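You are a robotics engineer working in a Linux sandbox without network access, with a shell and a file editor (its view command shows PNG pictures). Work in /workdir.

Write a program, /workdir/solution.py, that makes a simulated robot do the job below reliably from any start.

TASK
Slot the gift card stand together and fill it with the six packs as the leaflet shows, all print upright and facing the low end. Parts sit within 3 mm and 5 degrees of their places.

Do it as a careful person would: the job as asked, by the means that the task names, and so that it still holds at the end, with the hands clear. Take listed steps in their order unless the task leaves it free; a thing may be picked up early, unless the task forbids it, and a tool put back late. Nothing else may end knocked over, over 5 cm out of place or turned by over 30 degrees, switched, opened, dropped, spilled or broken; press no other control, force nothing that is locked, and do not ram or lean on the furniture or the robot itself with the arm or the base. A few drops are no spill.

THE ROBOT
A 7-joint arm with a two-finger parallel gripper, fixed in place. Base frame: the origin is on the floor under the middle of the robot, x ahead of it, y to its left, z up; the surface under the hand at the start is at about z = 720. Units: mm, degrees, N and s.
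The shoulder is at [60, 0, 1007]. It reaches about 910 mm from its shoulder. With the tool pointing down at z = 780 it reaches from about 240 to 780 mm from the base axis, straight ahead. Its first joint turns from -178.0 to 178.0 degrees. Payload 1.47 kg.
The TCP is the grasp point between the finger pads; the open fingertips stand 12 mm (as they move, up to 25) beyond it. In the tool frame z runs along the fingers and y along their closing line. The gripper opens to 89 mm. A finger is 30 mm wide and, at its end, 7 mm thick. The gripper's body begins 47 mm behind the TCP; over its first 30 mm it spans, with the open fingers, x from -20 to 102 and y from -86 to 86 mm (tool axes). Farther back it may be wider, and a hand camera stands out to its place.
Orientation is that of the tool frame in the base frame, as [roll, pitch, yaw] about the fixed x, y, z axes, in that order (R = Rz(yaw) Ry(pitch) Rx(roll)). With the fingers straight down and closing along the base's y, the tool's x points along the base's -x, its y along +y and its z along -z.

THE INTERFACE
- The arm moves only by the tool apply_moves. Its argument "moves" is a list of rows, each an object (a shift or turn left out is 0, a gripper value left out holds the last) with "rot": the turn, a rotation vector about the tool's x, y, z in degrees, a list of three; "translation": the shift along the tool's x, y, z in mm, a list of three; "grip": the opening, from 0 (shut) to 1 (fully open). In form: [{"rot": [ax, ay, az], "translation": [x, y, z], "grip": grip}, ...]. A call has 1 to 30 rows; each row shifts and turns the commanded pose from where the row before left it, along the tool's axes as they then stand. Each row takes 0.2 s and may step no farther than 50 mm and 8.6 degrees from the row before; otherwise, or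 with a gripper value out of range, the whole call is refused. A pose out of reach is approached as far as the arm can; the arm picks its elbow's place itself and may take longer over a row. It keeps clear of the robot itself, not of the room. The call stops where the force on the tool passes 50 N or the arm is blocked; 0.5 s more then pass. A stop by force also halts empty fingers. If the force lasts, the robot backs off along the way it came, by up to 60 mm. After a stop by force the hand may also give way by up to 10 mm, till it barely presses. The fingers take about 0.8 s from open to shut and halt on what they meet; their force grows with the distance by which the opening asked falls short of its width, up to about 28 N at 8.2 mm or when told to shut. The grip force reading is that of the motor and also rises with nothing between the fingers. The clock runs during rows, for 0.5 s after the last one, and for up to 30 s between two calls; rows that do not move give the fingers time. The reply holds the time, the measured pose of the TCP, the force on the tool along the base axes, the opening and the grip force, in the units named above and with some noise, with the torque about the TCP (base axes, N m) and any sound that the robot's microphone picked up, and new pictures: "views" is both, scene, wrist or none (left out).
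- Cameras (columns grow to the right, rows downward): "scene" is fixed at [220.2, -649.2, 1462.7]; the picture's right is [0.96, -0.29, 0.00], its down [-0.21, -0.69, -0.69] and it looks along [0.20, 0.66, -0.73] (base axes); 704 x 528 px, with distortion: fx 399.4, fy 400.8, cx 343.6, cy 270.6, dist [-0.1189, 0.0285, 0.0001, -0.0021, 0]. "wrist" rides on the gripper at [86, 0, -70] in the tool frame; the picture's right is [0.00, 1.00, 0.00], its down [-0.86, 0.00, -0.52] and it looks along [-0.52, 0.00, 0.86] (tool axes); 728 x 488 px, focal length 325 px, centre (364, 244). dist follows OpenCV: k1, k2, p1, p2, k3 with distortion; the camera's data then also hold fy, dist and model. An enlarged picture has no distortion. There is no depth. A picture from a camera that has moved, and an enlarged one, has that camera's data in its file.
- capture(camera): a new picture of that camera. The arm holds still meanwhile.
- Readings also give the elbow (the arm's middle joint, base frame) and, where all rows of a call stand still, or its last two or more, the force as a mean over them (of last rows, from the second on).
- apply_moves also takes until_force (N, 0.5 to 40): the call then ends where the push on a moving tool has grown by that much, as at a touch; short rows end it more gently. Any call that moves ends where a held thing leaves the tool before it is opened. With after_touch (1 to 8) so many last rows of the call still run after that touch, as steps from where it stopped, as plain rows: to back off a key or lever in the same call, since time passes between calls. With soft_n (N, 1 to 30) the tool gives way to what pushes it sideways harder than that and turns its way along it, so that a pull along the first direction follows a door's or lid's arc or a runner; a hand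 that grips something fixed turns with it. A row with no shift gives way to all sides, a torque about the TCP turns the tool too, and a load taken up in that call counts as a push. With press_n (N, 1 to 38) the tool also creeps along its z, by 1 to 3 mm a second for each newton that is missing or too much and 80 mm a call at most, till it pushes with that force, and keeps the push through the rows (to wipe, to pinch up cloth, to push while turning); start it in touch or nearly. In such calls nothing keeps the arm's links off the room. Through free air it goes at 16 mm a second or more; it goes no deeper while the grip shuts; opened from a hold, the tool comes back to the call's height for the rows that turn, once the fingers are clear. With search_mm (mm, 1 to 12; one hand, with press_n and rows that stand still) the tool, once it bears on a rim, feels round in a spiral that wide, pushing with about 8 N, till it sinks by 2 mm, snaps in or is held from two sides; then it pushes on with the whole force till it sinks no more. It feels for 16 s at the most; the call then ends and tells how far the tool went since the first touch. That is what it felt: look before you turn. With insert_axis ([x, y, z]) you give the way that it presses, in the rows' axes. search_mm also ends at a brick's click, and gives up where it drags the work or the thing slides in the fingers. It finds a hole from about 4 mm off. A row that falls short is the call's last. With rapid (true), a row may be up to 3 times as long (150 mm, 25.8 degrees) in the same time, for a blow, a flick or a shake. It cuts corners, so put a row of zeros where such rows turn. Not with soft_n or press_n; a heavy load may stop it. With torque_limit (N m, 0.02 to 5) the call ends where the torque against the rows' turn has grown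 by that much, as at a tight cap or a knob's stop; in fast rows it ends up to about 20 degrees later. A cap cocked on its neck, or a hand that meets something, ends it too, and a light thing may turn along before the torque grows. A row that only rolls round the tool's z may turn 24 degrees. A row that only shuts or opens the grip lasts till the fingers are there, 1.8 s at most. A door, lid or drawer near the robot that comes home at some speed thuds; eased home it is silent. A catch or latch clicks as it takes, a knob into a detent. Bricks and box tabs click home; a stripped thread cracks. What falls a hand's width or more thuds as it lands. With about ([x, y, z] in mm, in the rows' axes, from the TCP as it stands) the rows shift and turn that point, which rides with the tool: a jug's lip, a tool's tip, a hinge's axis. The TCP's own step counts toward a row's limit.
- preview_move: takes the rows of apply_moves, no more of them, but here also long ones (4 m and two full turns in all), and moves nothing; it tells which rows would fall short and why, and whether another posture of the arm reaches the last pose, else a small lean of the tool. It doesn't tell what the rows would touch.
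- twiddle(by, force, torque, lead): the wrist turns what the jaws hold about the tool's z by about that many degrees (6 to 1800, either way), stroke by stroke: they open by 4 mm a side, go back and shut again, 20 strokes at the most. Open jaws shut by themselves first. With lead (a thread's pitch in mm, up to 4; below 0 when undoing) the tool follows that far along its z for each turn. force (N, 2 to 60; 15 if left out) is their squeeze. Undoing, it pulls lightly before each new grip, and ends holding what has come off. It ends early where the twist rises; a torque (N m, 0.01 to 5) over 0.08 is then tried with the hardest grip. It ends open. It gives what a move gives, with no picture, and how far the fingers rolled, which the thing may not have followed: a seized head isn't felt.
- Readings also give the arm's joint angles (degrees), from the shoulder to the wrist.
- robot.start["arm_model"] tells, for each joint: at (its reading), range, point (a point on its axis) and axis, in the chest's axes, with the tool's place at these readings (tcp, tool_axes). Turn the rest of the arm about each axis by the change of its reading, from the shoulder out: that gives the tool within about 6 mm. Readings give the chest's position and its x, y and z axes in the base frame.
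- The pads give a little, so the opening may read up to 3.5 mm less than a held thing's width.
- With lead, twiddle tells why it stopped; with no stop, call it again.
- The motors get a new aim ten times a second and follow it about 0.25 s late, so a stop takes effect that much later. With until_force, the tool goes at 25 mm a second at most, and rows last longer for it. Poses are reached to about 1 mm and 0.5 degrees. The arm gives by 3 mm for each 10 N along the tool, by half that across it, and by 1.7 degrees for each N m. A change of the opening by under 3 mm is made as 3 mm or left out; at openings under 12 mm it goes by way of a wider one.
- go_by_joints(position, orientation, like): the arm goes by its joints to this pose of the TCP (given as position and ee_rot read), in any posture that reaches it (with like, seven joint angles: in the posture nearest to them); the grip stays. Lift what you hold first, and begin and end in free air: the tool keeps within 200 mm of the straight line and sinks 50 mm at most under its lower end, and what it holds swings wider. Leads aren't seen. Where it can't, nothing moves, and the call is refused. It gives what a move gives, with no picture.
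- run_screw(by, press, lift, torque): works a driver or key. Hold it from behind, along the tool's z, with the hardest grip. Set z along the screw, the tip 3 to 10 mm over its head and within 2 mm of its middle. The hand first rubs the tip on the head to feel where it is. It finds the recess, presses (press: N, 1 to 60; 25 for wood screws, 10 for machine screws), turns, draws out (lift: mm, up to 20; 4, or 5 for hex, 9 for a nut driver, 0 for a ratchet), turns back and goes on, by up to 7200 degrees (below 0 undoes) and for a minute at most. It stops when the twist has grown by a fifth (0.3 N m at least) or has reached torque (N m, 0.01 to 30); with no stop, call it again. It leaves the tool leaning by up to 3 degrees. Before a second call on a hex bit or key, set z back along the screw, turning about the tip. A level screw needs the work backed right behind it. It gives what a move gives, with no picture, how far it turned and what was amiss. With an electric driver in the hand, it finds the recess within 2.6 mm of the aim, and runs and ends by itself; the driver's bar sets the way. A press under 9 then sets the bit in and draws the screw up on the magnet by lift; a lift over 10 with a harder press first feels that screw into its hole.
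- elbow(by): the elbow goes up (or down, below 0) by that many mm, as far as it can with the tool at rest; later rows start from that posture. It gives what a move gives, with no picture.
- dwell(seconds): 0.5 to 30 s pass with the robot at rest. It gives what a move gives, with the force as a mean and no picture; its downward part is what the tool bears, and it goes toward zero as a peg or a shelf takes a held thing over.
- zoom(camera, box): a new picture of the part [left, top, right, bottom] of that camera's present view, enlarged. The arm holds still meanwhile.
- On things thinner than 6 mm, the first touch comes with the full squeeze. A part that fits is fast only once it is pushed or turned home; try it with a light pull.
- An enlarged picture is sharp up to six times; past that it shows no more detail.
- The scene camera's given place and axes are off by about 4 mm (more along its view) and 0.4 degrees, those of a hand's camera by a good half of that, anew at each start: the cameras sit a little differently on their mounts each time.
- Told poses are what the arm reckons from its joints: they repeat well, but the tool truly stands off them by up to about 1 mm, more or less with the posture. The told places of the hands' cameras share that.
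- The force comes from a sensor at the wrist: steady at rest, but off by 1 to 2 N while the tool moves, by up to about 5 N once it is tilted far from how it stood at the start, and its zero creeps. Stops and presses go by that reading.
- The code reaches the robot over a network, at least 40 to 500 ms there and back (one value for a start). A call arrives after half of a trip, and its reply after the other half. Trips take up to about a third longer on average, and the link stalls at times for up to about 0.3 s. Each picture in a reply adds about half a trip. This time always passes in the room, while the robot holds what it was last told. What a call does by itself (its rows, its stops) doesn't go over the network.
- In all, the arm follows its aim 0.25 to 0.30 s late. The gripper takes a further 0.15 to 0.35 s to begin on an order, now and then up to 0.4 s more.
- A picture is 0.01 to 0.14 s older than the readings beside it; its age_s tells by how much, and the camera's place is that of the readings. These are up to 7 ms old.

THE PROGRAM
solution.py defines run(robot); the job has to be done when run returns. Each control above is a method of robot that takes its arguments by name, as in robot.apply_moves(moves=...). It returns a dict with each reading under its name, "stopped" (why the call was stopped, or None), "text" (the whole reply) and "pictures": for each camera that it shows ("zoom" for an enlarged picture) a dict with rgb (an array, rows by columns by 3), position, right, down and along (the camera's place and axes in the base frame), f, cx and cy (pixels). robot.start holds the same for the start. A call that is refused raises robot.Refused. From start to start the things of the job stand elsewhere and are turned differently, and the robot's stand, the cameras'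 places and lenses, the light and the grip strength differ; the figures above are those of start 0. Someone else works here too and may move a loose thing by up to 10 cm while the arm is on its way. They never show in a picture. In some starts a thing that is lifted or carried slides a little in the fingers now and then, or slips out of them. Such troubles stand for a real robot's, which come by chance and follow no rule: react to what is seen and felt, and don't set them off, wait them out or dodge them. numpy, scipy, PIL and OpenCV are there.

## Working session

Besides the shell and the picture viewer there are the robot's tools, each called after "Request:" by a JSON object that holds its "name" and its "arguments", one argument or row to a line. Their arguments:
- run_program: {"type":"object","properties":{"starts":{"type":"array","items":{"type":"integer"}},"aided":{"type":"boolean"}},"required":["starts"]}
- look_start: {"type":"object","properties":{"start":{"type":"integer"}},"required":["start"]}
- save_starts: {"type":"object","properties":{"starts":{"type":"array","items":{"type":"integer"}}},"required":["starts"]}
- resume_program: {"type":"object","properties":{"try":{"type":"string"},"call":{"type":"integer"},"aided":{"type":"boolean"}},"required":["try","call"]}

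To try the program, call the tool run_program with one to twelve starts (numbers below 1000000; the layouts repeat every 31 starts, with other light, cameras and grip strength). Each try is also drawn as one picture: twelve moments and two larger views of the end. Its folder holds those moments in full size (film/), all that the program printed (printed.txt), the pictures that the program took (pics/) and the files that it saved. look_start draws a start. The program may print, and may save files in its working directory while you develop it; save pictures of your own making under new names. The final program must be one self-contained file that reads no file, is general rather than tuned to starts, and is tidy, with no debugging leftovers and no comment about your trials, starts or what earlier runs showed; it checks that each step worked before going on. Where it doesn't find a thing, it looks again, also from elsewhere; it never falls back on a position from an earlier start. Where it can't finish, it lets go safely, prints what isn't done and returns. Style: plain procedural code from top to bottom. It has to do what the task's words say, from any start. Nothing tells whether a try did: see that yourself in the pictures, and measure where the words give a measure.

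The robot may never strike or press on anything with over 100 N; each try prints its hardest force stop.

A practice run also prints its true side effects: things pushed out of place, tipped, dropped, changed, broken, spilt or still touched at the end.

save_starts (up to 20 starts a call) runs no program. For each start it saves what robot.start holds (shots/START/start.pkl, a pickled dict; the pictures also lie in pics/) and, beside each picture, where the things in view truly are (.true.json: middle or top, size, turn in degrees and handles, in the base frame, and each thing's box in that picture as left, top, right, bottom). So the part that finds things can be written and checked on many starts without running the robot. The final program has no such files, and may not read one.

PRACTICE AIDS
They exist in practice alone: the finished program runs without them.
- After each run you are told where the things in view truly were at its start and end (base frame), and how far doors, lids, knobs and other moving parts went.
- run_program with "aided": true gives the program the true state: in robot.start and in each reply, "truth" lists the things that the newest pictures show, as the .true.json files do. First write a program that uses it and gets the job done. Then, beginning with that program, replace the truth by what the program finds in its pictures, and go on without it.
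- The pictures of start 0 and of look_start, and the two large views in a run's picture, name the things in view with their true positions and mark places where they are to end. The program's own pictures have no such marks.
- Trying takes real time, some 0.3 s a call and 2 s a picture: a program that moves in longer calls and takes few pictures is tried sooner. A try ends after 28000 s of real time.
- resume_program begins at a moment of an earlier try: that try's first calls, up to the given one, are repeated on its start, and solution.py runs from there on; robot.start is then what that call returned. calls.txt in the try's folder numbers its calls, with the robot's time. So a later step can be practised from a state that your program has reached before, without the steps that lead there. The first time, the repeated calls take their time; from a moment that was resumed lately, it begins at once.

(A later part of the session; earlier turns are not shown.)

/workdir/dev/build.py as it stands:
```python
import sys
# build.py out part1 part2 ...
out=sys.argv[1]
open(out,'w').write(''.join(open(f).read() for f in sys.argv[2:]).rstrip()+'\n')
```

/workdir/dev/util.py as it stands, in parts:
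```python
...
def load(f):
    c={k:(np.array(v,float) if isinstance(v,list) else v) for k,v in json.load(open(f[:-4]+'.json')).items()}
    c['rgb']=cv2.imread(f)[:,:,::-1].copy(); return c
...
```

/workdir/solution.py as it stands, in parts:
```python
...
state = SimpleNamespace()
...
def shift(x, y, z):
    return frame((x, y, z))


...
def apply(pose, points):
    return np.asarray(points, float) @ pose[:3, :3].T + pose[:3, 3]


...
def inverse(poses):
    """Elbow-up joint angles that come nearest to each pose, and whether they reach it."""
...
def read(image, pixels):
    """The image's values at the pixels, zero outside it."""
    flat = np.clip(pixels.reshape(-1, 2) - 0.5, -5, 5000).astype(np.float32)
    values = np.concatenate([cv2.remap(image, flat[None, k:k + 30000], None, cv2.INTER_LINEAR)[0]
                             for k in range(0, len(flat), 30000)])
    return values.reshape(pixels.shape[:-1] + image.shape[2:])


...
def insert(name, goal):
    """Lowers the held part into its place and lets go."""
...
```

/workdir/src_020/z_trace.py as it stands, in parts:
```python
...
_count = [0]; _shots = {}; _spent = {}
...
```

```bash
cd /workdir; cat src/j_run.py src/g_track.py src/f_survey.py src/z_trace.py
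```

```text
# ---------------------------------------------------------------- the job

def move_aside(name, plan):
    """Tries to move a pack as planned. False where there is no plan."""
    trace("ASIDE", name, plan and held_as(world[name].pose, plan[0]), plan and moved(world["board"].pose, plan[1]))
    if plan:
        carry(name, plan[0], lambda: set_down(plan[1]))
    return bool(plan)


def make_way(name):
    """Moves the pack itself to where it can be taken better, or else one that is in the part's way."""
    item = world[name]
    if item.kind == "pack" and move_aside(name, plan_aside(name)):
        return True
    for other in in_the_way(name):
        if move_aside(other, plan_aside(other, [item.pose[:3, 3], world[other].pose[:3, 3]], True)):
            return True
    return item.kind == "pack" and not item.placed and len(item.tried) < 8 and move_aside(name, plan_aside(name, (), True))


def work_on(name):
    """Takes one step towards getting the part into its place. False where there is none to take."""
    item = world[name]
    if item.pose is None:
        return refind(name) or refind(name)
    others = obstacles([name])
    plan = plan_fit(name, item.pose, others, others)
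    trace("PART", name, plan and held_as(item.pose, plan[0]))
    if not plan:
        return make_way(name)
    if item.kind in ("header", "pack") and in_place(name, 7):
        nudge(name, plan[0])
    elif not carry(name, plan[0], lambda: insert(name, plan[1])):
        return True
    check_stand([name] if item.kind == "pack" else {name, *PANELS[:3]})
    return True


def next_part(hopeless):
    """The first part that is not yet in the stand, or not well enough."""
    for name in PANELS + PACKS:
        item = world[name]
        if item.kind in ("header", "pack"):
            within = 2 if item.nudges < 3 else 7
        else:
            within = 7 if world["header"].placed else 3
        if name not in hopeless and not in_place(name, within):
            return name
    return None


def run(robot):
    state.robot, state.arm, state.held, state.opening = robot, robot.start["arm_model"], None, 89
    state.chest = shift(*robot.start["chest position"])
    state.shoulder = apply(state.chest, state.arm["point"][0])
    state.mount, state.grey = np.eye(4), np.zeros(3, np.float32)
    world.clear()
    note(robot.start)
    state.whole_view = make_view(robot.start["pictures"]["wrist"], state.tool, 89)
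    if not (find_kit() and calibrate()):
        print("Not done: the stand's base was not found.")
        return
    survey()
    for name in PACKS * 2:
        if world[name].pose is not None and not usable_holds(name, world[name].pose, built(PACKS), False):
            make_way(name)
    hopeless = []
    for _ in range(60):
        if not next_part(hopeless):
            check_stand(PANELS + PACKS)
        name = next_part(hopeless)
        if name and not work_on(name):
            hopeless.append(name)
        if not name or name in hopeless and not world[name].placed:
            break
    slide(raised(state.tool, max(0, TABLE + 300 - state.tool[2, 3])), 20, until_force=10)
    missing = [name for name in PANELS + PACKS if not in_place(name)]
    print("Not in place: " + ", ".join(missing) if missing else "The stand is built and filled.")
# ---------------------------------------------------------------- keeping track

def place_of(name):
    """Where the part belongs; a plain panel may stand there either way round."""
    item, place = world[name], world["base"].pose @ PLACES[name]
    plain = item.kind in ("divider", "front") and item.pose is not None
    return place @ rot_z(180) if plain and item.pose[:3, 0] @ place[:3, 0] < 0 else place


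def rack_pose(name):
    return world["board"].pose @ shift(RACK[name], -40, 0) @ rot_z(90 if "side" in name else -90)


def misplacement(name):
    """The way from the part's middle to where that belongs."""
    middle = corners_of(world[name]).mean(0)
    return apply(place_of(name), middle) - apply(world[name].pose, middle)


def in_place(name, within=3):
    item = world[name]
    return item.placed and norm(misplacement(name)) < within and norm(turn_of(inv(place_of(name)) @ item.pose)) < 4.5


def check_base(views):
    """Measures the base again and carries the parts that stand in it along. False where it is not seen."""
    base = world["base"]
    before = base.pose
    clarity = locate(base, views, (3, 3, 0, 0, 0, 1), (1, 1, 0.3, 0.02, 0.02, 0.3))
    trace("  base", clarity, moved(before, base.pose))
    if clarity < 0.5:
        base.pose = before
        if not find_base(views):
            return False
        trace("  BASE MOVED", moved(before, base.pose))
    for item in world.values():
        if item.placed:
            item.pose = base.pose @ inv(before) @ item.pose
    return True


def refind_base():
    """Looks for the base from farther off."""
    centre = apply(world["base"].pose, (0, 0, 30))
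    return any(check_base(views_of(centre, sides, 30, 400)) for sides in ((0, 45), (-45, 90)))


def refind(name):
    """Looks all over for a part that is not where it was taken to be, and for the packs that it may have knocked."""
    item = world[name]
    item.placed = False
    views, last = [], item.pose
    if last is not None:
        spot = np.r_[last[:2, 3], TABLE + 40]
        item.pose = None
        slide(raised(state.tool, max(0, TABLE + 220 - state.tool[2, 3])), 20, until_force=10)
        world["unseen"] = block("room", box(170, 170, (0, 130)), shift(*spot))
        views = views_of(spot, (-50, 0, 50), 28, 380)
        del world["unseen"]
    views += overview()
    check_base(views)
    if item.kind != "pack":
        find_panel(name, last, views)
    find_packs([pack for pack in PACKS if not world[pack].placed], views)
    item.placed = item.pose is not None and norm(misplacement(name)) < 12
    return item.pose is not None


def find_panel(name, last, views):
    """Looks for a panel in its holder, in the stand and where it last was, and else by its colour."""
    item = world[name]
    fits = []
    for pose in (rack_pose(name), place_of(name), last):
        if pose is not None:
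            item.pose = pose
            fits.append((locate(item, views, (20, 4, 20, 10, 6, 3), budget=30000), item.pose))
    if max(fit[0] for fit in fits) < 0.6:
        item.pose = None
        fits.append((find_by_colour(name, views), item.pose))
    clarity, item.pose = max(fits, key=lambda fit: fit[0])
    trace("  found", name, [round(float(fit[0]), 2) for fit in fits], off(name, world["board"].pose))
    if clarity < 0.4:
        item.pose = None


def measure(name, views):
    """Measures a part that was put into the stand. Returns how clearly it shows."""
    item = world[name]
    item.pose = place_of(name)
    if item.kind == "pack":
        clarity = locate(item, views, (2, 3, 0, 6, 0, 0), (2, 2, 0.1, 0.5, 0.1, 1))
    else:
        clarity = locate(item, views, (2, 1, 0, 12, 0, 0) if item.kind == "side" else (4, 0, 6, 0, 3, 0))
    trace("  placed", name, clarity, off(name, place_of(name)))
    return clarity


def check_stand(names):
    """Looks at the stand from the front and measures the named parts; what is unclear, from a second side too."""
    base, views, clarities = world["base"], [], {}
    names = [name for name in names if world[name].placed]
    facing = wrap(heading(base.pose[:2, 1]) - heading(base.pose[:3, 3] - state.shoulder))
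    for side in sorted((facing - 35, facing + 35), key=lambda side: -side * state.reading["joint angles"][6]):
        outline = apply(base.pose, list(product((-100, 100), (-70, 70), (-16, 180))))
        views += views_of(outline.mean(0), [side], 45, 290, outline)
        if views and (check_base(views) or refind_base()):
            clarities = {name: measure(name, views) for name in names}
            if all(clarities[name] > 0.5 and in_place(name) for name in names):
                return
    for name in names:
        if clarities.get(name, 0) < 0.4:
            refind(name)


def edge_rise(item, view, spots):
    """How much higher than it was taken to be a held panel's top edge lies at these spots, going by its width."""
    across = np.arange(-3.2, 3.21, 0.02)
    pixels = project(view, apply(inv(eye(view)) @ item.pose, spots[:, None] + across[:, None] * (0, 1, 0)))
    inside = in_picture(view, pixels, 3).all(1)
    rises = []
    for line in pixels[inside]:
        profile = sum(read(view.image, line + (0, row)) for row in (-2, 0, 2))
        slope = norm(np.gradient(profile, axis=0), axis=1)
        ends = []
        for half in (slope[210:], slope[110::-1]):
            first = np.argmax(half > 0.5 * half.max())
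            peak = np.maximum(0, half[first:first + 16] - 0.5 * half[first:first + 16].max())
            ends.append(across[210 + first:226 + first] @ peak / (peak.sum() + 1e-9))
        rises.append(1 - 4 / max(1, sum(ends) - 0.65 * 6.4 / norm(line[-1] - line[0])))
    return np.median(rises or [0]) * (apply(inv(item.pose), eye(view)[:3, 3]) - spots[0])[2]


def follow_droop(item):
    """Follows a low panel, which shows only its top edge: it sinks and droops by its weight, or is tipped up."""
    side = np.sign(item.pivot[0])
    spots = np.array([(side * x, 0, item.boxes[:, 1, 2].max()) for x in range(10, 31)])
    rise = edge_rise(item, picture(apply(item.pose, spots)), spots)
    trace("  rise", rise)
    if abs(rise) > 2.5:
        sinking = 0.45 * min(0, rise)
        tipping = np.degrees((rise - sinking) / (item.pivot[0] - spots[:, 0].mean()))
        item.pose = nudged(item, np.array([[0, 0, sinking, 0, tipping, 0]]))[0]


def check_hold():
    """Measures how the held thing sits in the fingers. Returns the picture, or None where the thing is gone."""
    item, size = state.held, state.whole_view.size
    if slipped():
        return None
    views = [picture()]
    if item.kind in ("side", "header"):
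        views += [enlarged(size * (0.5, row), size / 4) for row in (0.25, 0.75)]
    across = abs(item.in_hand[1, :3]) > 0.7
    sideways, sliding = np.r_[across, ~across], np.r_[~across, across] * (1 if item.kind == "pack" else 0.2, 1, 1, 1, 1, 1)
    locate(item, views, sideways * (2, 2, 2, 1, 1, 1), np.zeros(6))
    before = item.pose
    if item.kind in ("divider", "front"):
        follow_droop(item)
    else:
        for ranges, needed in (((8, 8, 8, 7, 7, 7), 0.5), ((20, 20, 20, 25, 25, 25), 0.35)):
            clarity = locate(item, views, sliding * ranges, sideways * 0.35, 20000)
            trace("  hold", clarity, moved(before @ shift(*item.pivot), item.pose @ shift(*item.pivot)))
            if clarity > needed:
                break
            item.pose = before
    item.in_hand = inv(state.tool) @ item.pose
    return views[0]
# ---------------------------------------------------------------- looking round

def view_pose(target, azimuth, pitch, distance):
    """The tool pose whose camera sees the target clear of the fingers, looking that way and that far from plumb."""
    pose = rot_z(azimuth) @ rot_y(203 - pitch)
    ray = apply(rot_z(azimuth) @ rot_y(-pitch), (0, 0, -distance))
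    pose[:3, 3] = target - ray - pose[:3, :3] @ CAMERA[:3, 3]
    return pose


def look_at(target, side, pitch, distance):
    """Points the camera at the target, as nearly as it can from that many degrees beside the robot's line to it."""
    azimuth = heading(target - state.shoulder) + side
    changes = sorted(product(range(-60, 61, 15), (0, -10, 10, 20), (0, 60, 140)),
                     key=lambda change: abs(change[0]) + 1.5 * abs(change[1]) + change[2] / 3)
    poses = [view_pose(target, azimuth + turn, pitch + lean, distance + back) for turn, lean, back in changes]
    joints, reached = inverse(poses)
    others = obstacles()
    for pose, angles in zip(np.array(poses)[reached], joints[reached]):
        if abs(angles[6]) < 168 and room_along([pose], [angles], state.opening, others, state.held) > 25:
            if travel(pose):
                return True
    return False


def views_of(point, sides, pitch=28, distance=400, points=None):
    return [picture(points) for side in sides if look_at(point, side, pitch, distance)]


def find_kit():
    """Looks down from high up until the board shows, and puts board, base and panels into the world."""
    world["table"] = block("room", box(2000, 2000, (0, TABLE + 280)), np.eye(4))
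    views, clarity = [], 0
    for azimuth in (-10, 40, -55, 85, 15):
        goal = view_pose(apply(shift(*state.shoulder[:2], 0) @ rot_z(azimuth), (560, 0, TABLE)), azimuth - 25, 20, 640)
        if not (views and travel(goal)):
            swing_to(goal)
        views.append(picture())
        if len(views) > 1:
            balance_white(views)
            clarity, pose = find_board(views)
            trace("board", clarity)
            if clarity > 0.35:
                break
    if clarity < 0.2:
        return False
    centre = pose[:3, 3]
    view = min(views, key=lambda v: norm(project(v, apply(inv(eye(v)), centre)) - v.size * (0.5, 0.35)))
    base = world["base"] = stand_base()
    fits = []
    for turn in (0, 180):
        base.pose = pose @ rot_z(turn) @ shift(0, 0, 16)
        fits.append((locate(base, [view], (30, 30, 0, 0, 0, 5)), base.pose, pose @ rot_z(turn)))
    trace("base", [round(fit[0], 2) for fit in fits])
    _, base.pose, pose = max(fits, key=lambda fit: fit[0])
    world["board"] = kit_board()
    world["board"].pose = pose
    world["table"].boxes = box(2000, 2000, (TABLE - 100, TABLE))[None]
    world["unseen"] = block("room", box(700, 400, (0, 165)), pose)
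    world["behind"] = block("room", box(700, (200, 700), (0, 270)), pose)
    return True


def calibrate():
    """Finds how the camera sits on its mount from pictures of the base from several sides."""
    base = world["base"]
    views, seen = [], []
    for side, pitch in ((-70, 22), (-20, 45), (110, 20), (60, 38), (20, 12)):
        if look_at(apply(base.pose, (0, 0, 20)), side, pitch, 290):
            view = picture(apply(base.pose, corners_of(base) * 1.25))
            if locate(base, [view], (24, 24, 8, 0, 0, 3)) > 0.55 or find_base([view]):
                views.append(view)
                seen.append(inv(eye(view)) @ base.pose)
    if len(views) < 3:
        return False
    points = corners_of(base)

    def misfit(values):
        mount, pose = frames(values.reshape(2, 6))
        errors = [apply(view.told @ mount @ local, points) - apply(base.pose @ pose, points)
                  for view, local in zip(views, seen)]
        return np.r_[np.ravel(errors), values[:6] / (4, 4, 6, 0.3, 0.3, 0.3)]

    state.mount, pose = frames(least_squares(misfit, np.zeros(12), loss="cauchy", f_scale=2).x.reshape(2, 6))
    base.pose = levelled(base.pose @ pose)
    refine([base], views, (3, 3, 3, 0.05, 0.05, 1), (4, 3, 2, 2), (3, 3, 3, 0.4, 0.4, 0.4))
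    trace("mount", state.mount[:3, 3].round(1), turn_of(state.mount).round(2), len(views), support(base, views))
    return support(base, views) > 0.55


def levelled(pose):
    return shift(*pose[:3, 3]) @ rot_z(heading(pose[:2, 0]))


def find_base(views):
    """Searches widely for a base that is no longer where it was."""
    base = world["base"]
    before = base.pose
    if locate(base, views[:2], (110, 110, 0, 0, 0, 35), (1, 1, 2, 0.3, 0.3, 1), 60000) > 0.55:
        return True
    base.pose = before
    return False


def overview():
    """Pictures of the whole board and the table round it."""
    spots = ((200, -40, 35), (-120, 60, 40), (-330, 40, 40), (-330, 40, -40), (-120, 60, -40), (200, -40, -35))
    return [view for u, v, side in spots for view in views_of(apply(world["board"].pose, (u, v, 20)), [side], 28, 420)]


def survey():
    """Finds the board exactly, and the panels, the leaflet and the packs."""
    board, base = world["board"], world["base"]
    board.pose[2, 3] = base.pose[2, 3] - 16
    views = overview()
    for name in RACK:
        world[name] = (side_panel() if "side" in name else cross_panel("header", 152, 40) if name == "header"
                       else cross_panel("front", 36, 12) if name == "front" else cross_panel("divider", 64, 40))
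        world[name].pose = rack_pose(name)
    locate(board, views, (20, 20, 0, 0, 0, 2.5), (1, 1, 0, 0, 0, 0.3))
    for name in RACK:
        world[name].pose = rack_pose(name)
    for name in RACK:
        locate(world[name], views, (4, 1, 0, 0, 0, 0), (1, 0.5, 0, 0.3, 0, 0.3))
    del world["unseen"]
    sheet = world["leaflet"] = leaflet()
    sheet.pose = board.pose @ shift(-200, 260, -4)
    if locate(sheet, views[1:5], (160, 80, 0, 0, 0, 20), (1, 1, 1, 0.5, 0.1, 0.5), 40000) > 0.45:
        world["behind"].boxes[0, 0, 1] = 330
    else:
        del world["leaflet"]
    trace("leaflet", support(sheet, views), (inv(board.pose) @ sheet.pose)[:3, 3].round(), turn_of(inv(board.pose) @ sheet.pose).round(1))
    for name in PACKS:
        world[name] = block("pack", box(29, 9, 42.5))
    find_packs(PACKS, views)


def find_packs(names, views):
    """Finds those of the packs anew that the pictures do not show where they were."""
    for name in names:
        item = world[name]
        if item.pose is not None and locate(item, views, (3, 3, 2, 2, 2, 3)) < 0.55:
            item.pose = None
    for name in names:
        item = world[name]
        if item.pose is None:
            item.placed = item.label_seen = False
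            clarity = find_by_colour(name, views)
            if clarity < 0.4:
                item.pose = None
            trace("  found", name, clarity, item.pose is not None and off(name, world["board"].pose))
    for name in names:
        if world[name].pose is not None and not world[name].label_seen:
            read_print(name, views)




import pickle, copy, time as _time
_log = []
def trace(*a):
    def f(x):
        if isinstance(x, (float, np.floating)): return f"{x:.2f}"
        if isinstance(x, np.ndarray): return "[" + " ".join(f"{v:g}" for v in x.ravel().round(2)) + "]"
        return str(x)
    _log.append(f"{state.reading['t']:6.1f} #{_count[0]} " + " ".join(f(x) for x in a))
def off(name, ref):
    T = inv(ref) @ world[name].pose
    return f"{T[:3,3].round(1).tolist()} {turn_of(T).round(1).tolist()}"
def moved(a, b):
    T = inv(a) @ b
    return f"{T[:3,3].round(1).tolist()} {turn_of(T).round(1).tolist()}"
def held_as(pose, hold):
    t = pose @ hold.pose
    return f"w{hold.width} z{hold.pose[:3,2].round(2).tolist()} cam{hold.pose[:3,0].round(1).tolist()} plumb{np.degrees(np.arccos(-t[2,2])):.0f}"
def err(goal):
    B = world['base'].pose[:3, :3]
    return f"e{(B.T @ (state.tool[:3,3] - goal[:3,3])).round(1).tolist()} r{(B.T @ turn_of(state.tool @ inv(goal))).round(1).tolist()}"
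def forces():
    r = state.reading; B = world['base'].pose[:3, :3]
    return f"F{(B.T @ r.get('mean force', r['contact_force'])).round(1).tolist()} T{(B.T @ r['ft_torque']).round(2).tolist()} w{r['grip_width']} {'STOP' if r['stopped'] else ''}"
_count = [0]; _shots = {}; _spent = {}
class _Wrap:
    def __init__(s, r): s._r = r; s.start = r.start; s.Refused = r.Refused
    def __getattr__(s, n):
        def call(**k):
            t0 = _time.time(); out = getattr(s._r, n)(**k); _count[0] += 1; _spent[n] = _spent.get(n, 0) + _time.time() - t0
            if n == 'zoom':
                _shots[_count[0]] = dict(tool=state.tool.copy(), mount=state.mount.copy(), grey=state.grey, width=state.reading['grip_width'], truth=out.get('truth'),
                    world={a: dict(vars(b)) for a, b in copy.deepcopy(world).items()}, held=[a for a, b in world.items() if b is state.held])
            elif out.get('stopped') or 'reach' in out['text'] or 'sound' in out['text'] or 'heard' in out['text']:
                _log.append(f"       #{_count[0]} {n}: " + ' | '.join(l for l in out['text'].split('\n') if not l.startswith(('t:','position','ee_rot','contact','mean f','ft_','grip','joint','elbow:','chest')))[:150])
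            return out
        return call
_run = run
def run(robot):
    t = _time.time()
    try:
        _run(_Wrap(robot))
    except Exception:
        import traceback; _log.append(traceback.format_exc()); print('CRASH')
    open('log.txt', 'w').write('\n'.join(_log) + '\n'); pickle.dump(_shots, open('shots.pkl', 'wb'))
    print('real', round(_time.time() - t), {a: round(b) for a, b in _spent.items()})
```

```bash
cd /workdir; cat dev/lg.sh dev/ev.sh dev/mk.sh; python3 - <<'E'
import pickle
s=pickle.load(open('shots/0/start.pkl','rb'))
print(s.keys())
for k,v in s['arm_model'].items(): print(k,v)
E
head -c 1500 runs/022_start1/log.txt; echo; head -5 runs/022_start1/calls.txt | cut -c1-300
```

```text
#!/bin/bash
# compact log: lg.sh run [from-call] [to-call]
awk -v a=${2:-0} -v b=${3:-9999} '{n=$2; if ($1 ~ /^#/) n=$1; sub("#","",n); if (n+0>=a && n+0<=b || $0 !~ /#/) print}' /workdir/runs/$1/log.txt | grep -vE "^ *[0-9.]+ #[0-9]+   (base 0.[6-9]|hover|released)" | sed -E 's/apply_moves: stopped in row ([0-9]+): the force on the tool changed.*/touch r\1/; s/ +/ /g; s/, /,/g; s/-0\.0([],])/0\1/g; s/\.0([],])/\1/g' | cut -c1-${W:-150}
#!/bin/bash
# only the unusual lines
/workdir/dev/lg.sh "$@" | grep -vE "hold 0.[6-9].* \[-?[01](\.[0-9])?,-?[01](\.[0-9])?,-?[01](\.[0-9])?\] \[-?[01](\.[0-9])?,-?[01](\.[0-9])?,-?[01](\.[0-9])?\]|standoff 0.[6-9].* \[-?[012](\.[0-9])?,-?[012](\.[0-9])?,-?[012](\.[0-9])?\] \[|gripped (4|58|18)\.[01]|above [0-3]\.|above -|down e\[[^]]*,-?[0-2](\.[0-9])?\] r.* $|placed .* 0.[5-9].* \[-?[01](\.[0-9])?,-?[012](\.[0-9])?,-?[01](\.[0-9])?\] \[-?[01](\.[0-9])?,-?[01](\.[0-9])?,-?[012](\.[0-9])?\]|print .* 0 True|touch r" | sed -E 's/ r\[[^]]*\] F/ F/; s/ T\[[^]]*\]//; s/ z\[[^]]*\] cam\[[^]]*\]//'
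#!/bin/bash
cd /workdir; python3 dev/build.py solution.py src/[a-w]_*.py src/z_trace.py $@ && python3 -m py_compile solution.py && (python3 -m pyflakes solution.py 2>/dev/null | head); wc -l solution.py
dict_keys(['stopped', 'text', 't', 'position', 'ee_rot', 'contact_force', 'ft_torque', 'grip_width', 'gripper_force', 'joint angles', 'elbow', 'chest position', 'chest axes', 'pictures', 'arm_model'])
at [60.52, -35.01, -24.96, 127.55, -14.09, 85.04, -139.12]
range [[-175.0, 175.0], [-116.0, 118.0], [-175.0, 175.0], [-3.0, 181.0], [-175.0, 175.0], [-95.0, 178.0], [-175.0, 175.0]]
point [[60.0, 0.0, 0.0], [60.0, 0.0, 0.0], [-22.7, -146.3, 240.0], [15.8, -123.3, 267.3], [290.9, 90.1, 312.5], [290.9, 90.1, 312.5], [348.4, 139.9, 215.5]]
axis [[0.0, 0.0, 1.0], [-0.8706, 0.4921, 0.0], [-0.2823, -0.4994, 0.8191], [-0.6192, 0.747, 0.2421], [0.753, 0.6523, -0.0868], [-0.6548, 0.7558, -0.0004], [0.0, -0.0005, -1.0]]
slides [False, False, False, False, False, False, False]
tcp [348.4, 139.8, 65.7]
tool_axes [[-1.0, -0.0003, 0.0], [-0.0003, 1.0, -0.0005], [0.0, -0.0005, -1.0]]
   7.9 #5 board 0.66
   7.9 #5 base [np.float64(0.52), np.float64(0.73)]
  31.6 #16 mount [-1.5 2.6 0.6] [0.08 -0.17 0.37] 5 0.78
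  60.0 #29 leaflet 0.69 [-192 278 2] [-1.7 -0.2 8.5]
  60.0 #29   found purple 0.75 [-302.4, -124.7, 40.6] [0.3, -0.2, 168.0]
  60.0 #29   found teal 0.81 [-287.1, 60.2, 41.0] [0.3, -0.2, 119.0]
  60.0 #29   found orange 0.74 [-188.2, -79.0, 40.8] [-0.0, 0.7, 157.2]
  60.0 #29   found green 0.78 [-136.5, 15.7, 41.3] [0.2, 0.4, -96.2]
  60.0 #29   found red 0.68 [-106.5, 92.2, 42.0] [0.2, 0.5, -167.0]
  60.0 #29   found blue 0.83 [-430.4, -5.5, -2.7] [85.0, -35.7, -36.6]
  60.0 #29 print purple [1 0.64 nan nan] 0 True
  60.0 #29 print teal [0 0 1 0.37] 2 True
  60.0 #29 print orange [nan nan 0 0] 0 False
  60.0 #29 print green [1 0.14 1 0.27] 2 True
  60.0 #29 print red [nan nan 0.99 0.21] 2 True
  60.0 #29 print blue [nan nan 0 0] 0 False
  60.0 #29 ASIDE blue w58 z[0.0, -1.0, 0.0] cam[0.0, -0.0, -1.0] plumb1 [180.0, 120.0, 9.0] [90.0, 0.0, -0.0]
  99.5 #33   standoff 0.88 [2.0, 1.3, 1.7] [-0.2, -0.0, 1.1]
  99.5 #33 print blue [nan nan 0 0] 0 False
 106.5 #36   gripped 58.10 19.20
 117.2 #40   hold 0.72 [-0.8, -7.5, 1.6] [-1.9, -0.2, -0.2]
 122.4 #42   set down e[0.1, -0.1, -0.8] r[-0.1, 0.0, -0.2] F[-0.3, 0.1, -0.8] T[-0.01, -0.04, 0.01] w58.1 
 123.9 #43   released F[-0.1, 0.2, -0.5] T[-0.01, -0.01, 0.01] w68.2 
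 126.9 #44 PART left side w4 z[0.0, 0.0, -1.0] cam[-1.0, 0.0, -0.0] plumb0
 138.8 #48   standoff 0.84 [0.3, 0.6, -0.1] [-0.2, -0.0, 0.1
1 1.2 s apply_moves
2 3.7 s go_by_joints
3 3.8 s zoom
4 7.9 s apply_moves
5 8.1 s zoom
```

```bash
cd /workdir; cp solution.py /tmp/solution_022.py; cp -r src src_022; python3 - <<'E'
p='src/z_trace.py'
s=open(p).read()
s=s.replace("_count = [0]; _shots = {}; _spent = {}","_count = [0]; _shots = {}; _spent = {}; _calls = []")
s=s.replace("""            if n == 'zoom':
""","""            if n != 'zoom':
                _calls.append(dict(n=_count[0], name=n, args=k, joints=out.get('joint angles'), at=out.get('position'), rot=out.get('ee_rot'), t=out.get('t'), text=out['text'][:600], held=state.held is not None))
                if _ABORT and out.get('joint angles') and (out['joint angles'][5] < -50 or _count[0] > _ABORT): raise SystemError('abort')
            if n == 'zoom':
""")
s=s.replace("_log = []","_log = []; _ABORT = 260")
s=s.replace("pickle.dump(_shots, open('shots.pkl', 'wb'))","pickle.dump(_shots, open('shots.pkl', 'wb')); pickle.dump((robot.start['arm_model'], _calls), open('calls.pkl', 'wb'))")
open(p,'w').write(s)
E
bash dev/mk.sh; nproc
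```

```text
1614 solution.py
2
```

Request:
{"name": "run_program", "arguments": {
  "starts": [1,24,4],
  "aided": true
}}

```text
start 1: the program ran to its end; ended at 570 s after 262 calls; force stops 0; side effects: none; picture: runs/023_start1/film.png
truly, at the start (base frame, mm): stepped side panel middle [513.0, 293.0, 789.0], turned -45.0 degrees; stepped side panel middle [545.0, 261.0, 789.0], turned -45.0 degrees; low front panel middle [578.0, 228.0, 747.0], turned -135.0 degrees; divider panel middle [610.0, 196.0, 761.0], turned -135.0 degrees; divider panel middle [643.0, 163.0, 761.0], turned -135.0 degrees; tall header panel middle [675.0, 131.0, 805.0], turned -135.0 degrees; gift card pack middle [440.0, 554.0, 771.0], turned -33.0 degrees; gift card pack middle [144.0, 715.0, 729.0], turned -91.0 degrees; gift card pack middle [262.0, 492.0, 771.0], turned 110.0 degrees; gift card pack middle [365.0, 522.0, 771.0], turned 38.0 degrees; gift card pack middle [149.0, 541.0, 771.0], turned 122.0 degrees; gift card pack middle [291.0, 660.0, 771.0], turned -106.0 degrees
truly, at the end (base frame, mm): stepped side panel middle [397.0, 465.0, 797.0], turned -45.0 degrees; stepped side panel middle [501.0, 361.0, 797.0], turned -45.0 degrees; low front panel middle [422.0, 385.0, 763.0], turned -45.0 degrees; divider panel middle [440.0, 404.0, 777.0], turned -45.0 degrees; divider panel middle [458.0, 422.0, 805.0], turned -45.0 degrees; tall header panel middle [477.0, 440.0, 877.0], turned -45.0 degrees; gift card pack middle [154.0, 543.0, 738.0], turned 135.0 degrees; gift card pack middle [262.0, 492.0, 771.0], turned 110.0 degrees; gift card pack middle [365.0, 522.0, 771.0], turned 38.0 degrees; gift card pack middle [197.0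, 445.0, 737.0], turned -114.0 degrees; gift card pack middle [291.0, 660.0, 771.0], turned -106.0 degrees; stepped stand base middle [449.0, 414.0, 771.0], turned -45.0 degrees; card stand kit board middle [449.0, 414.0, 732.0], turned -45.0 degrees
truly, parts that move: embossing roller carrier plate slides from 0 (shut) to 250 (open) mm: 0 at the start, 0 to 0 on the way, 0 at the end
CRASH
real 557 {'apply_moves': 430, 'go_by_joints': 3, 'zoom': 59, 'elbow': 1}

start 24: the program ran to its end; ended at 624 s after 261 calls; force stops 0; side effects: none; picture: runs/023_start24/film.png
truly, at the start (base frame, mm): stepped side panel middle [513.0, 293.0, 789.0], turned -45.0 degrees; stepped side panel middle [545.0, 261.0, 789.0], turned -45.0 degrees; low front panel middle [578.0, 228.0, 747.0], turned -135.0 degrees; divider panel middle [610.0, 196.0, 761.0], turned -135.0 degrees; divider panel middle [643.0, 163.0, 761.0], turned -135.0 degrees; tall header panel middle [675.0, 131.0, 805.0], turned -135.0 degrees; gift card pack middle [306.0, 511.0, 771.0], turned 33.0 degrees; gift card pack middle [552.0, 589.0, 734.0], turned 177.0 degrees; gift card pack middle [142.0, 556.0, 771.0], turned 130.0 degrees; gift card pack middle [282.0, 646.0, 771.0], turned 4.0 degrees; gift card pack middle [273.0, 409.0, 771.0], turned 35.0 degrees; gift card pack middle [478.0, 567.0, 771.0], turned -49.0 degrees
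truly, at the end (base frame, mm): stepped side panel middle [395.0, 466.0, 797.0], turned -45.0 degrees; stepped side panel middle [500.0, 362.0, 797.0], turned -45.0 degrees; low front panel middle [420.0, 386.0, 763.0], turned -45.0 degrees; divider panel middle [439.0, 405.0, 777.0], turned -45.0 degrees; divider panel middle [457.0, 423.0, 805.0], turned -45.0 degrees; tall header panel middle [475.0, 441.0, 877.0], turned -45.0 degrees; gift card pack middle [306.0, 511.0, 771.0], turned 33.0 degrees; gift card pack middle [548.0, 556.0, 735.0], turned 175.0 degrees; gift card pack middle [141.0, 556.0, 771.0], turned 130.0 degrees; gift card pack middle [273.0, 409.0, 771.0], turned 35.0 degrees; gift card pack middle [415.0, 571.0, 771.0], turned -49.0 degrees; stepped stand base middle [449.0, 414.0, 771.0], turned -45.0 degrees; card stand kit board middle [449.0, 414.0, 732.0], turned -45.0 degrees
CRASH
real 595 {'apply_moves': 440, 'go_by_joints': 1, 'zoom': 80, 'elbow': 4}

start 4: the program ran to its end; ended at 390 s after 175 calls; force stops 0; side effects: cs lip is still touched; picture: runs/023_start4/film.png
truly, at the start (base frame, mm): stepped side panel middle [477.0, 258.0, 789.0], turned -45.0 degrees; stepped side panel middle [510.0, 225.0, 789.0], turned -45.0 degrees; low front panel middle [542.0, 193.0, 747.0], turned -135.0 degrees; divider panel middle [575.0, 160.0, 761.0], turned -135.0 degrees; divider panel middle [607.0, 128.0, 761.0], turned -135.0 degrees; tall header panel middle [640.0, 95.0, 805.0], turned -135.0 degrees; gift card pack middle [279.0, 485.0, 771.0], turned 13.0 degrees; gift card pack middle [361.0, 519.0, 771.0], turned -123.0 degrees; gift card pack middle [243.0, 411.0, 771.0], turned 41.0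 degrees; gift card pack middle [468.0, 521.0, 771.0], turned 75.0 degrees; gift card pack middle [166.0, 467.0, 771.0], turned 105.0 degrees; gift card pack middle [377.0, 624.0, 771.0], turned 168.0 degrees; stepped stand base middle [414.0, 378.0, 771.0], turned -45.0 degrees; card stand kit board middle [414.0, 378.0, 732.0], turned -45.0 degrees
truly, at the end (base frame, mm): stepped side panel middle [362.0, 429.0, 797.0], turned -45.0 degrees; stepped side panel middle [466.0, 325.0, 797.0], turned -45.0 degrees; low front panel middle [541.0, 194.0, 1104.0], turned -135.0 degrees; divider panel middle [405.0, 368.0, 777.0], turned -45.0 degrees; divider panel middle [424.0, 386.0, 805.0], turned -45.0 degrees; tall header panel middle [442.0, 404.0, 877.0], turned -45.0 degrees; gift card pack middle [279.0, 485.0, 771.0], turned 13.0 degrees; gift card pack middle [361.0, 519.0, 771.0], turned -123.0 degrees; gift card pack middle [243.0, 411.0, 771.0], turned 41.0 degrees; gift card pack middle [468.0, 521.0, 771.0], turned 75.0 degrees; gift card pack middle [166.0, 467.0, 771.0], turned 105.0 degrees; gift card pack middle [377.0, 624.0, 771.0], turned 168.0 degrees
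CRASH
real 394 {'apply_moves': 296, 'go_by_joints': 2, 'zoom': 50, 'elbow': 4}
```

```bash
cd /workdir; cat > dev/jh.py <<'E'
import sys, pickle, numpy as np
sys.path.insert(0,'/workdir')
import solution as S
from scipy.spatial.transform import Rotation
run=sys.argv[1]; a=int(sys.argv[2]) if len(sys.argv)>2 else 0; b=int(sys.argv[3]) if len(sys.argv)>3 else 9999
thr=float(sys.argv[4]) if len(sys.argv)>4 else 8
arm,calls=pickle.load(open(f'/workdir/runs/{run}/calls.pkl','rb'))
S.state.arm=arm; S.state.chest=S.shift(0,0,1007.2); S.state.shoulder=S.apply(S.state.chest,arm['point'][0])
last=None
for c in calls:
    if not a<=c['n']<=b or not c['joints']: continue
    j=np.array(c['joints'])
    if last is not None and abs(j-last).max()<thr: continue
    last=j
    T=S.shift(*c['at']); T[:3,:3]=Rotation.from_euler('xyz',c['rot'],degrees=True).as_matrix()
    ik,ok=S.inverse(T)
    f=lambda v:' '.join(f'{x:4.0f}' for x in v)
    print(f"{c['n']:3d} {c['name'][:5]} {len(c['args'].get('moves',[])):2d} {'H' if c['held'] else ' '} [{f(c['at'])}] act[{f(j)}] ik[{f(np.delete(ik[0],2))}]{'' if ok[0] else ' X'}")
E
python3 dev/jh.py 023_start4 0 999 15
```

```text
  1 apply  6   [ 139  489 1120] act[  79    5    2   86   -0   89  -99] ik[  81    5   86    0   89  -99]
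  2 go_by  0   [ 499  -18 1247] act[   0    7   -4   60    2  116 -148] ik[  -3    7   60    2  115 -148]
  4 apply 15   [ 358  324 1247] act[  29    8   21   59   -1  116 -145] ik[  46    8   59    2  116 -148]
  6 apply 15   [ 394  386  963] act[  31    9   19  108   -2   64 -106] ik[  49    8  108    1   64 -108]
  8 apply 12   [ 326  332  940] act[  36  -19   19  147   -8   32 -146] ik[  54  -18  147  -19   33 -138]
 10 apply 30   [ 419  364  964] act[  18    6   30  112   -9   59   43] ik[  47    5  112   -5   59   41]
 11 apply  7   [ 430  370  965] act[  17   11   31  106   -9   64   75] ik[  46   10  106   -3   64   70]
 13 apply  9   [ 437  306  951] act[   9    1   25  120   17   56   97] ik[  33    1  120   18   56   96]
 15 apply 10   [ 420  389  965] act[  29   22   24   89  -12   82  168] ik[  49   20   89   -4   81  163]
 17 apply 12   [ 471  114 1058] act[   6  -13    7  117    6   73  132] ik[  14  -13  117    4   73  134]
 19 apply 12   [ 390  400 1058] act[  24    6   26   97    1   75  132] ik[  49    5   97    4   75  130]
 21 apply 12   [ 263  546 1058] act[  42   21   34   79   -8   79  139] ik[  68   18   79    4   79  131]
 23 apply 30   [ 174  572 1059] act[  33   33   67   77  -32   86  -30] ik[  79   19   79   -1   79  -48]
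 24 apply 16   [ 131  579 1058] act[  35   41   79   76  -45   92 -109] ik[  84   19   79   -4   79 -131]
 25 elbow  0   [ 131  579 1058] act[  52   23   42   78  -20   82 -122] ik[  84   19   79   -4   79 -131]
 27 apply 11   [ 275  472 1060] act[  33    6   36   97   -8   75 -127] ik[  67    5   97   -4   75 -130]
 29 apply 12   [ 423  225 1060] act[  15  -14   16  117    0   73 -138] ik[  34  -13  117   -4   73 -134]
 32 apply 30   [ 476  263  964] act[  10    4   24  114   -4   61   47] ik[  33    3  114   -2   61   46]
 33 apply 22   [ 501  280  888] act[  20   15   13  112   -5   53  171] ik[  33   15  112   -1   53  168]
 39 apply 30 H [ 460  357  987] act[  13   14   33   99   -8   70   30] ik[  42   12   99   -0   69   25]
 40 apply 30 H [ 391  445  987] act[   4   28   62   93  -26   75 -138] ik[  54   16   94   -0   70 -154]
 42 elbow  0 H [ 384  452  927] act[  22   22   38  100  -15   63 -160] ik[  55   18  100   -0   62 -170]
 58 apply 10   [ 317  361 1000] act[  23  -20   35  134   -6   48 -128] ik[  62  -16  133  -22   51 -116]
 61 apply 30   [ 460  306  934] act[  -1    7   42  118  -14   54   67] ik[  40    5  118   -8   53   63]
 62 apply 18   [ 532  248  887] act[   5   18   25  109   -9   55  169] ik[  28   17  109    0   54  163]
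 68 apply  6 H [ 489  348  973] act[  34   16    6   96   -2   68  175] ik[  39   16   96    0   68  174]
 72 apply  6 H [ 488  348  868] act[  37   21    3  106   -2   53  175] ik[  39   21  106   -0   53  174]
 84 apply 10   [ 398  282 1001] act[  32  -18    2  135   22   50  121] ik[  33  -18  135   21   49  122]
 87 apply 18   [ 599   55  923] act[  14    9  -11  117   17   44  127] ik[   3    9  117   14   43  128]
 93 apply 22 H [ 475  374 1021] act[  28   18   10   86   12   79   80] ik[  36   18   86   15   79   78]
118 apply  9   [ 397  281  999] act[  25  -18    8  135   24   50  119] ik[  34  -18  135   21   49  121]
121 apply 30   [ 496   33  819] act[  17   12  -33  148  104   60 -147] ik[ -16   10  148  102   54 -148]
128 apply 23 H [ 488  301 1023] act[  26   31  -19   82   57  110 -129] ik[  13   29   83   51  105 -126]
136 apply 21 H [ 498  310  857] act[  24   48  -15   82   60  103 -142] ik[  14   47   83   52   97 -139]
142 apply 28   [ 317  361  999] act[  65  -16   -3  133  -23   51 -115] ik[  61  -16  133  -22   51 -116]
145 apply 29   [ 465   51  814] act[  41    9  -54  156  113   60 -158] ik[ -13    6  156  112   54 -161]
151 apply 22 H [ 468  282 1023] act[  42   31  -41   88   62  117 -136] ik[  11   25   89   49  105 -129]
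159 apply 21 H [ 479  292  826] act[  40   50  -36   90   68  105 -151] ik[  14   43   92   49   89 -143]
165 apply 26   [ 318  361 1000] act[  97  -19  -32  132  -34   56 -107] ik[  62  -16  133  -22   51 -116]
168 apply 25   [ 436   86  794] act[  87  -78 -100  167   38  -33 -122] ik[  -3    3  159  120   44 -161]
169 elbow  0   [ 436   85  794] act[ 123  -37 -148  163  -55  -44  -28] ik[  -3    3  159  120   44 -161]
175 apply 12 H [ 466  118 1120] act[ 104   25 -131  126 -102  -73   80] ik[   5  -40  146   55   41  -74]
```

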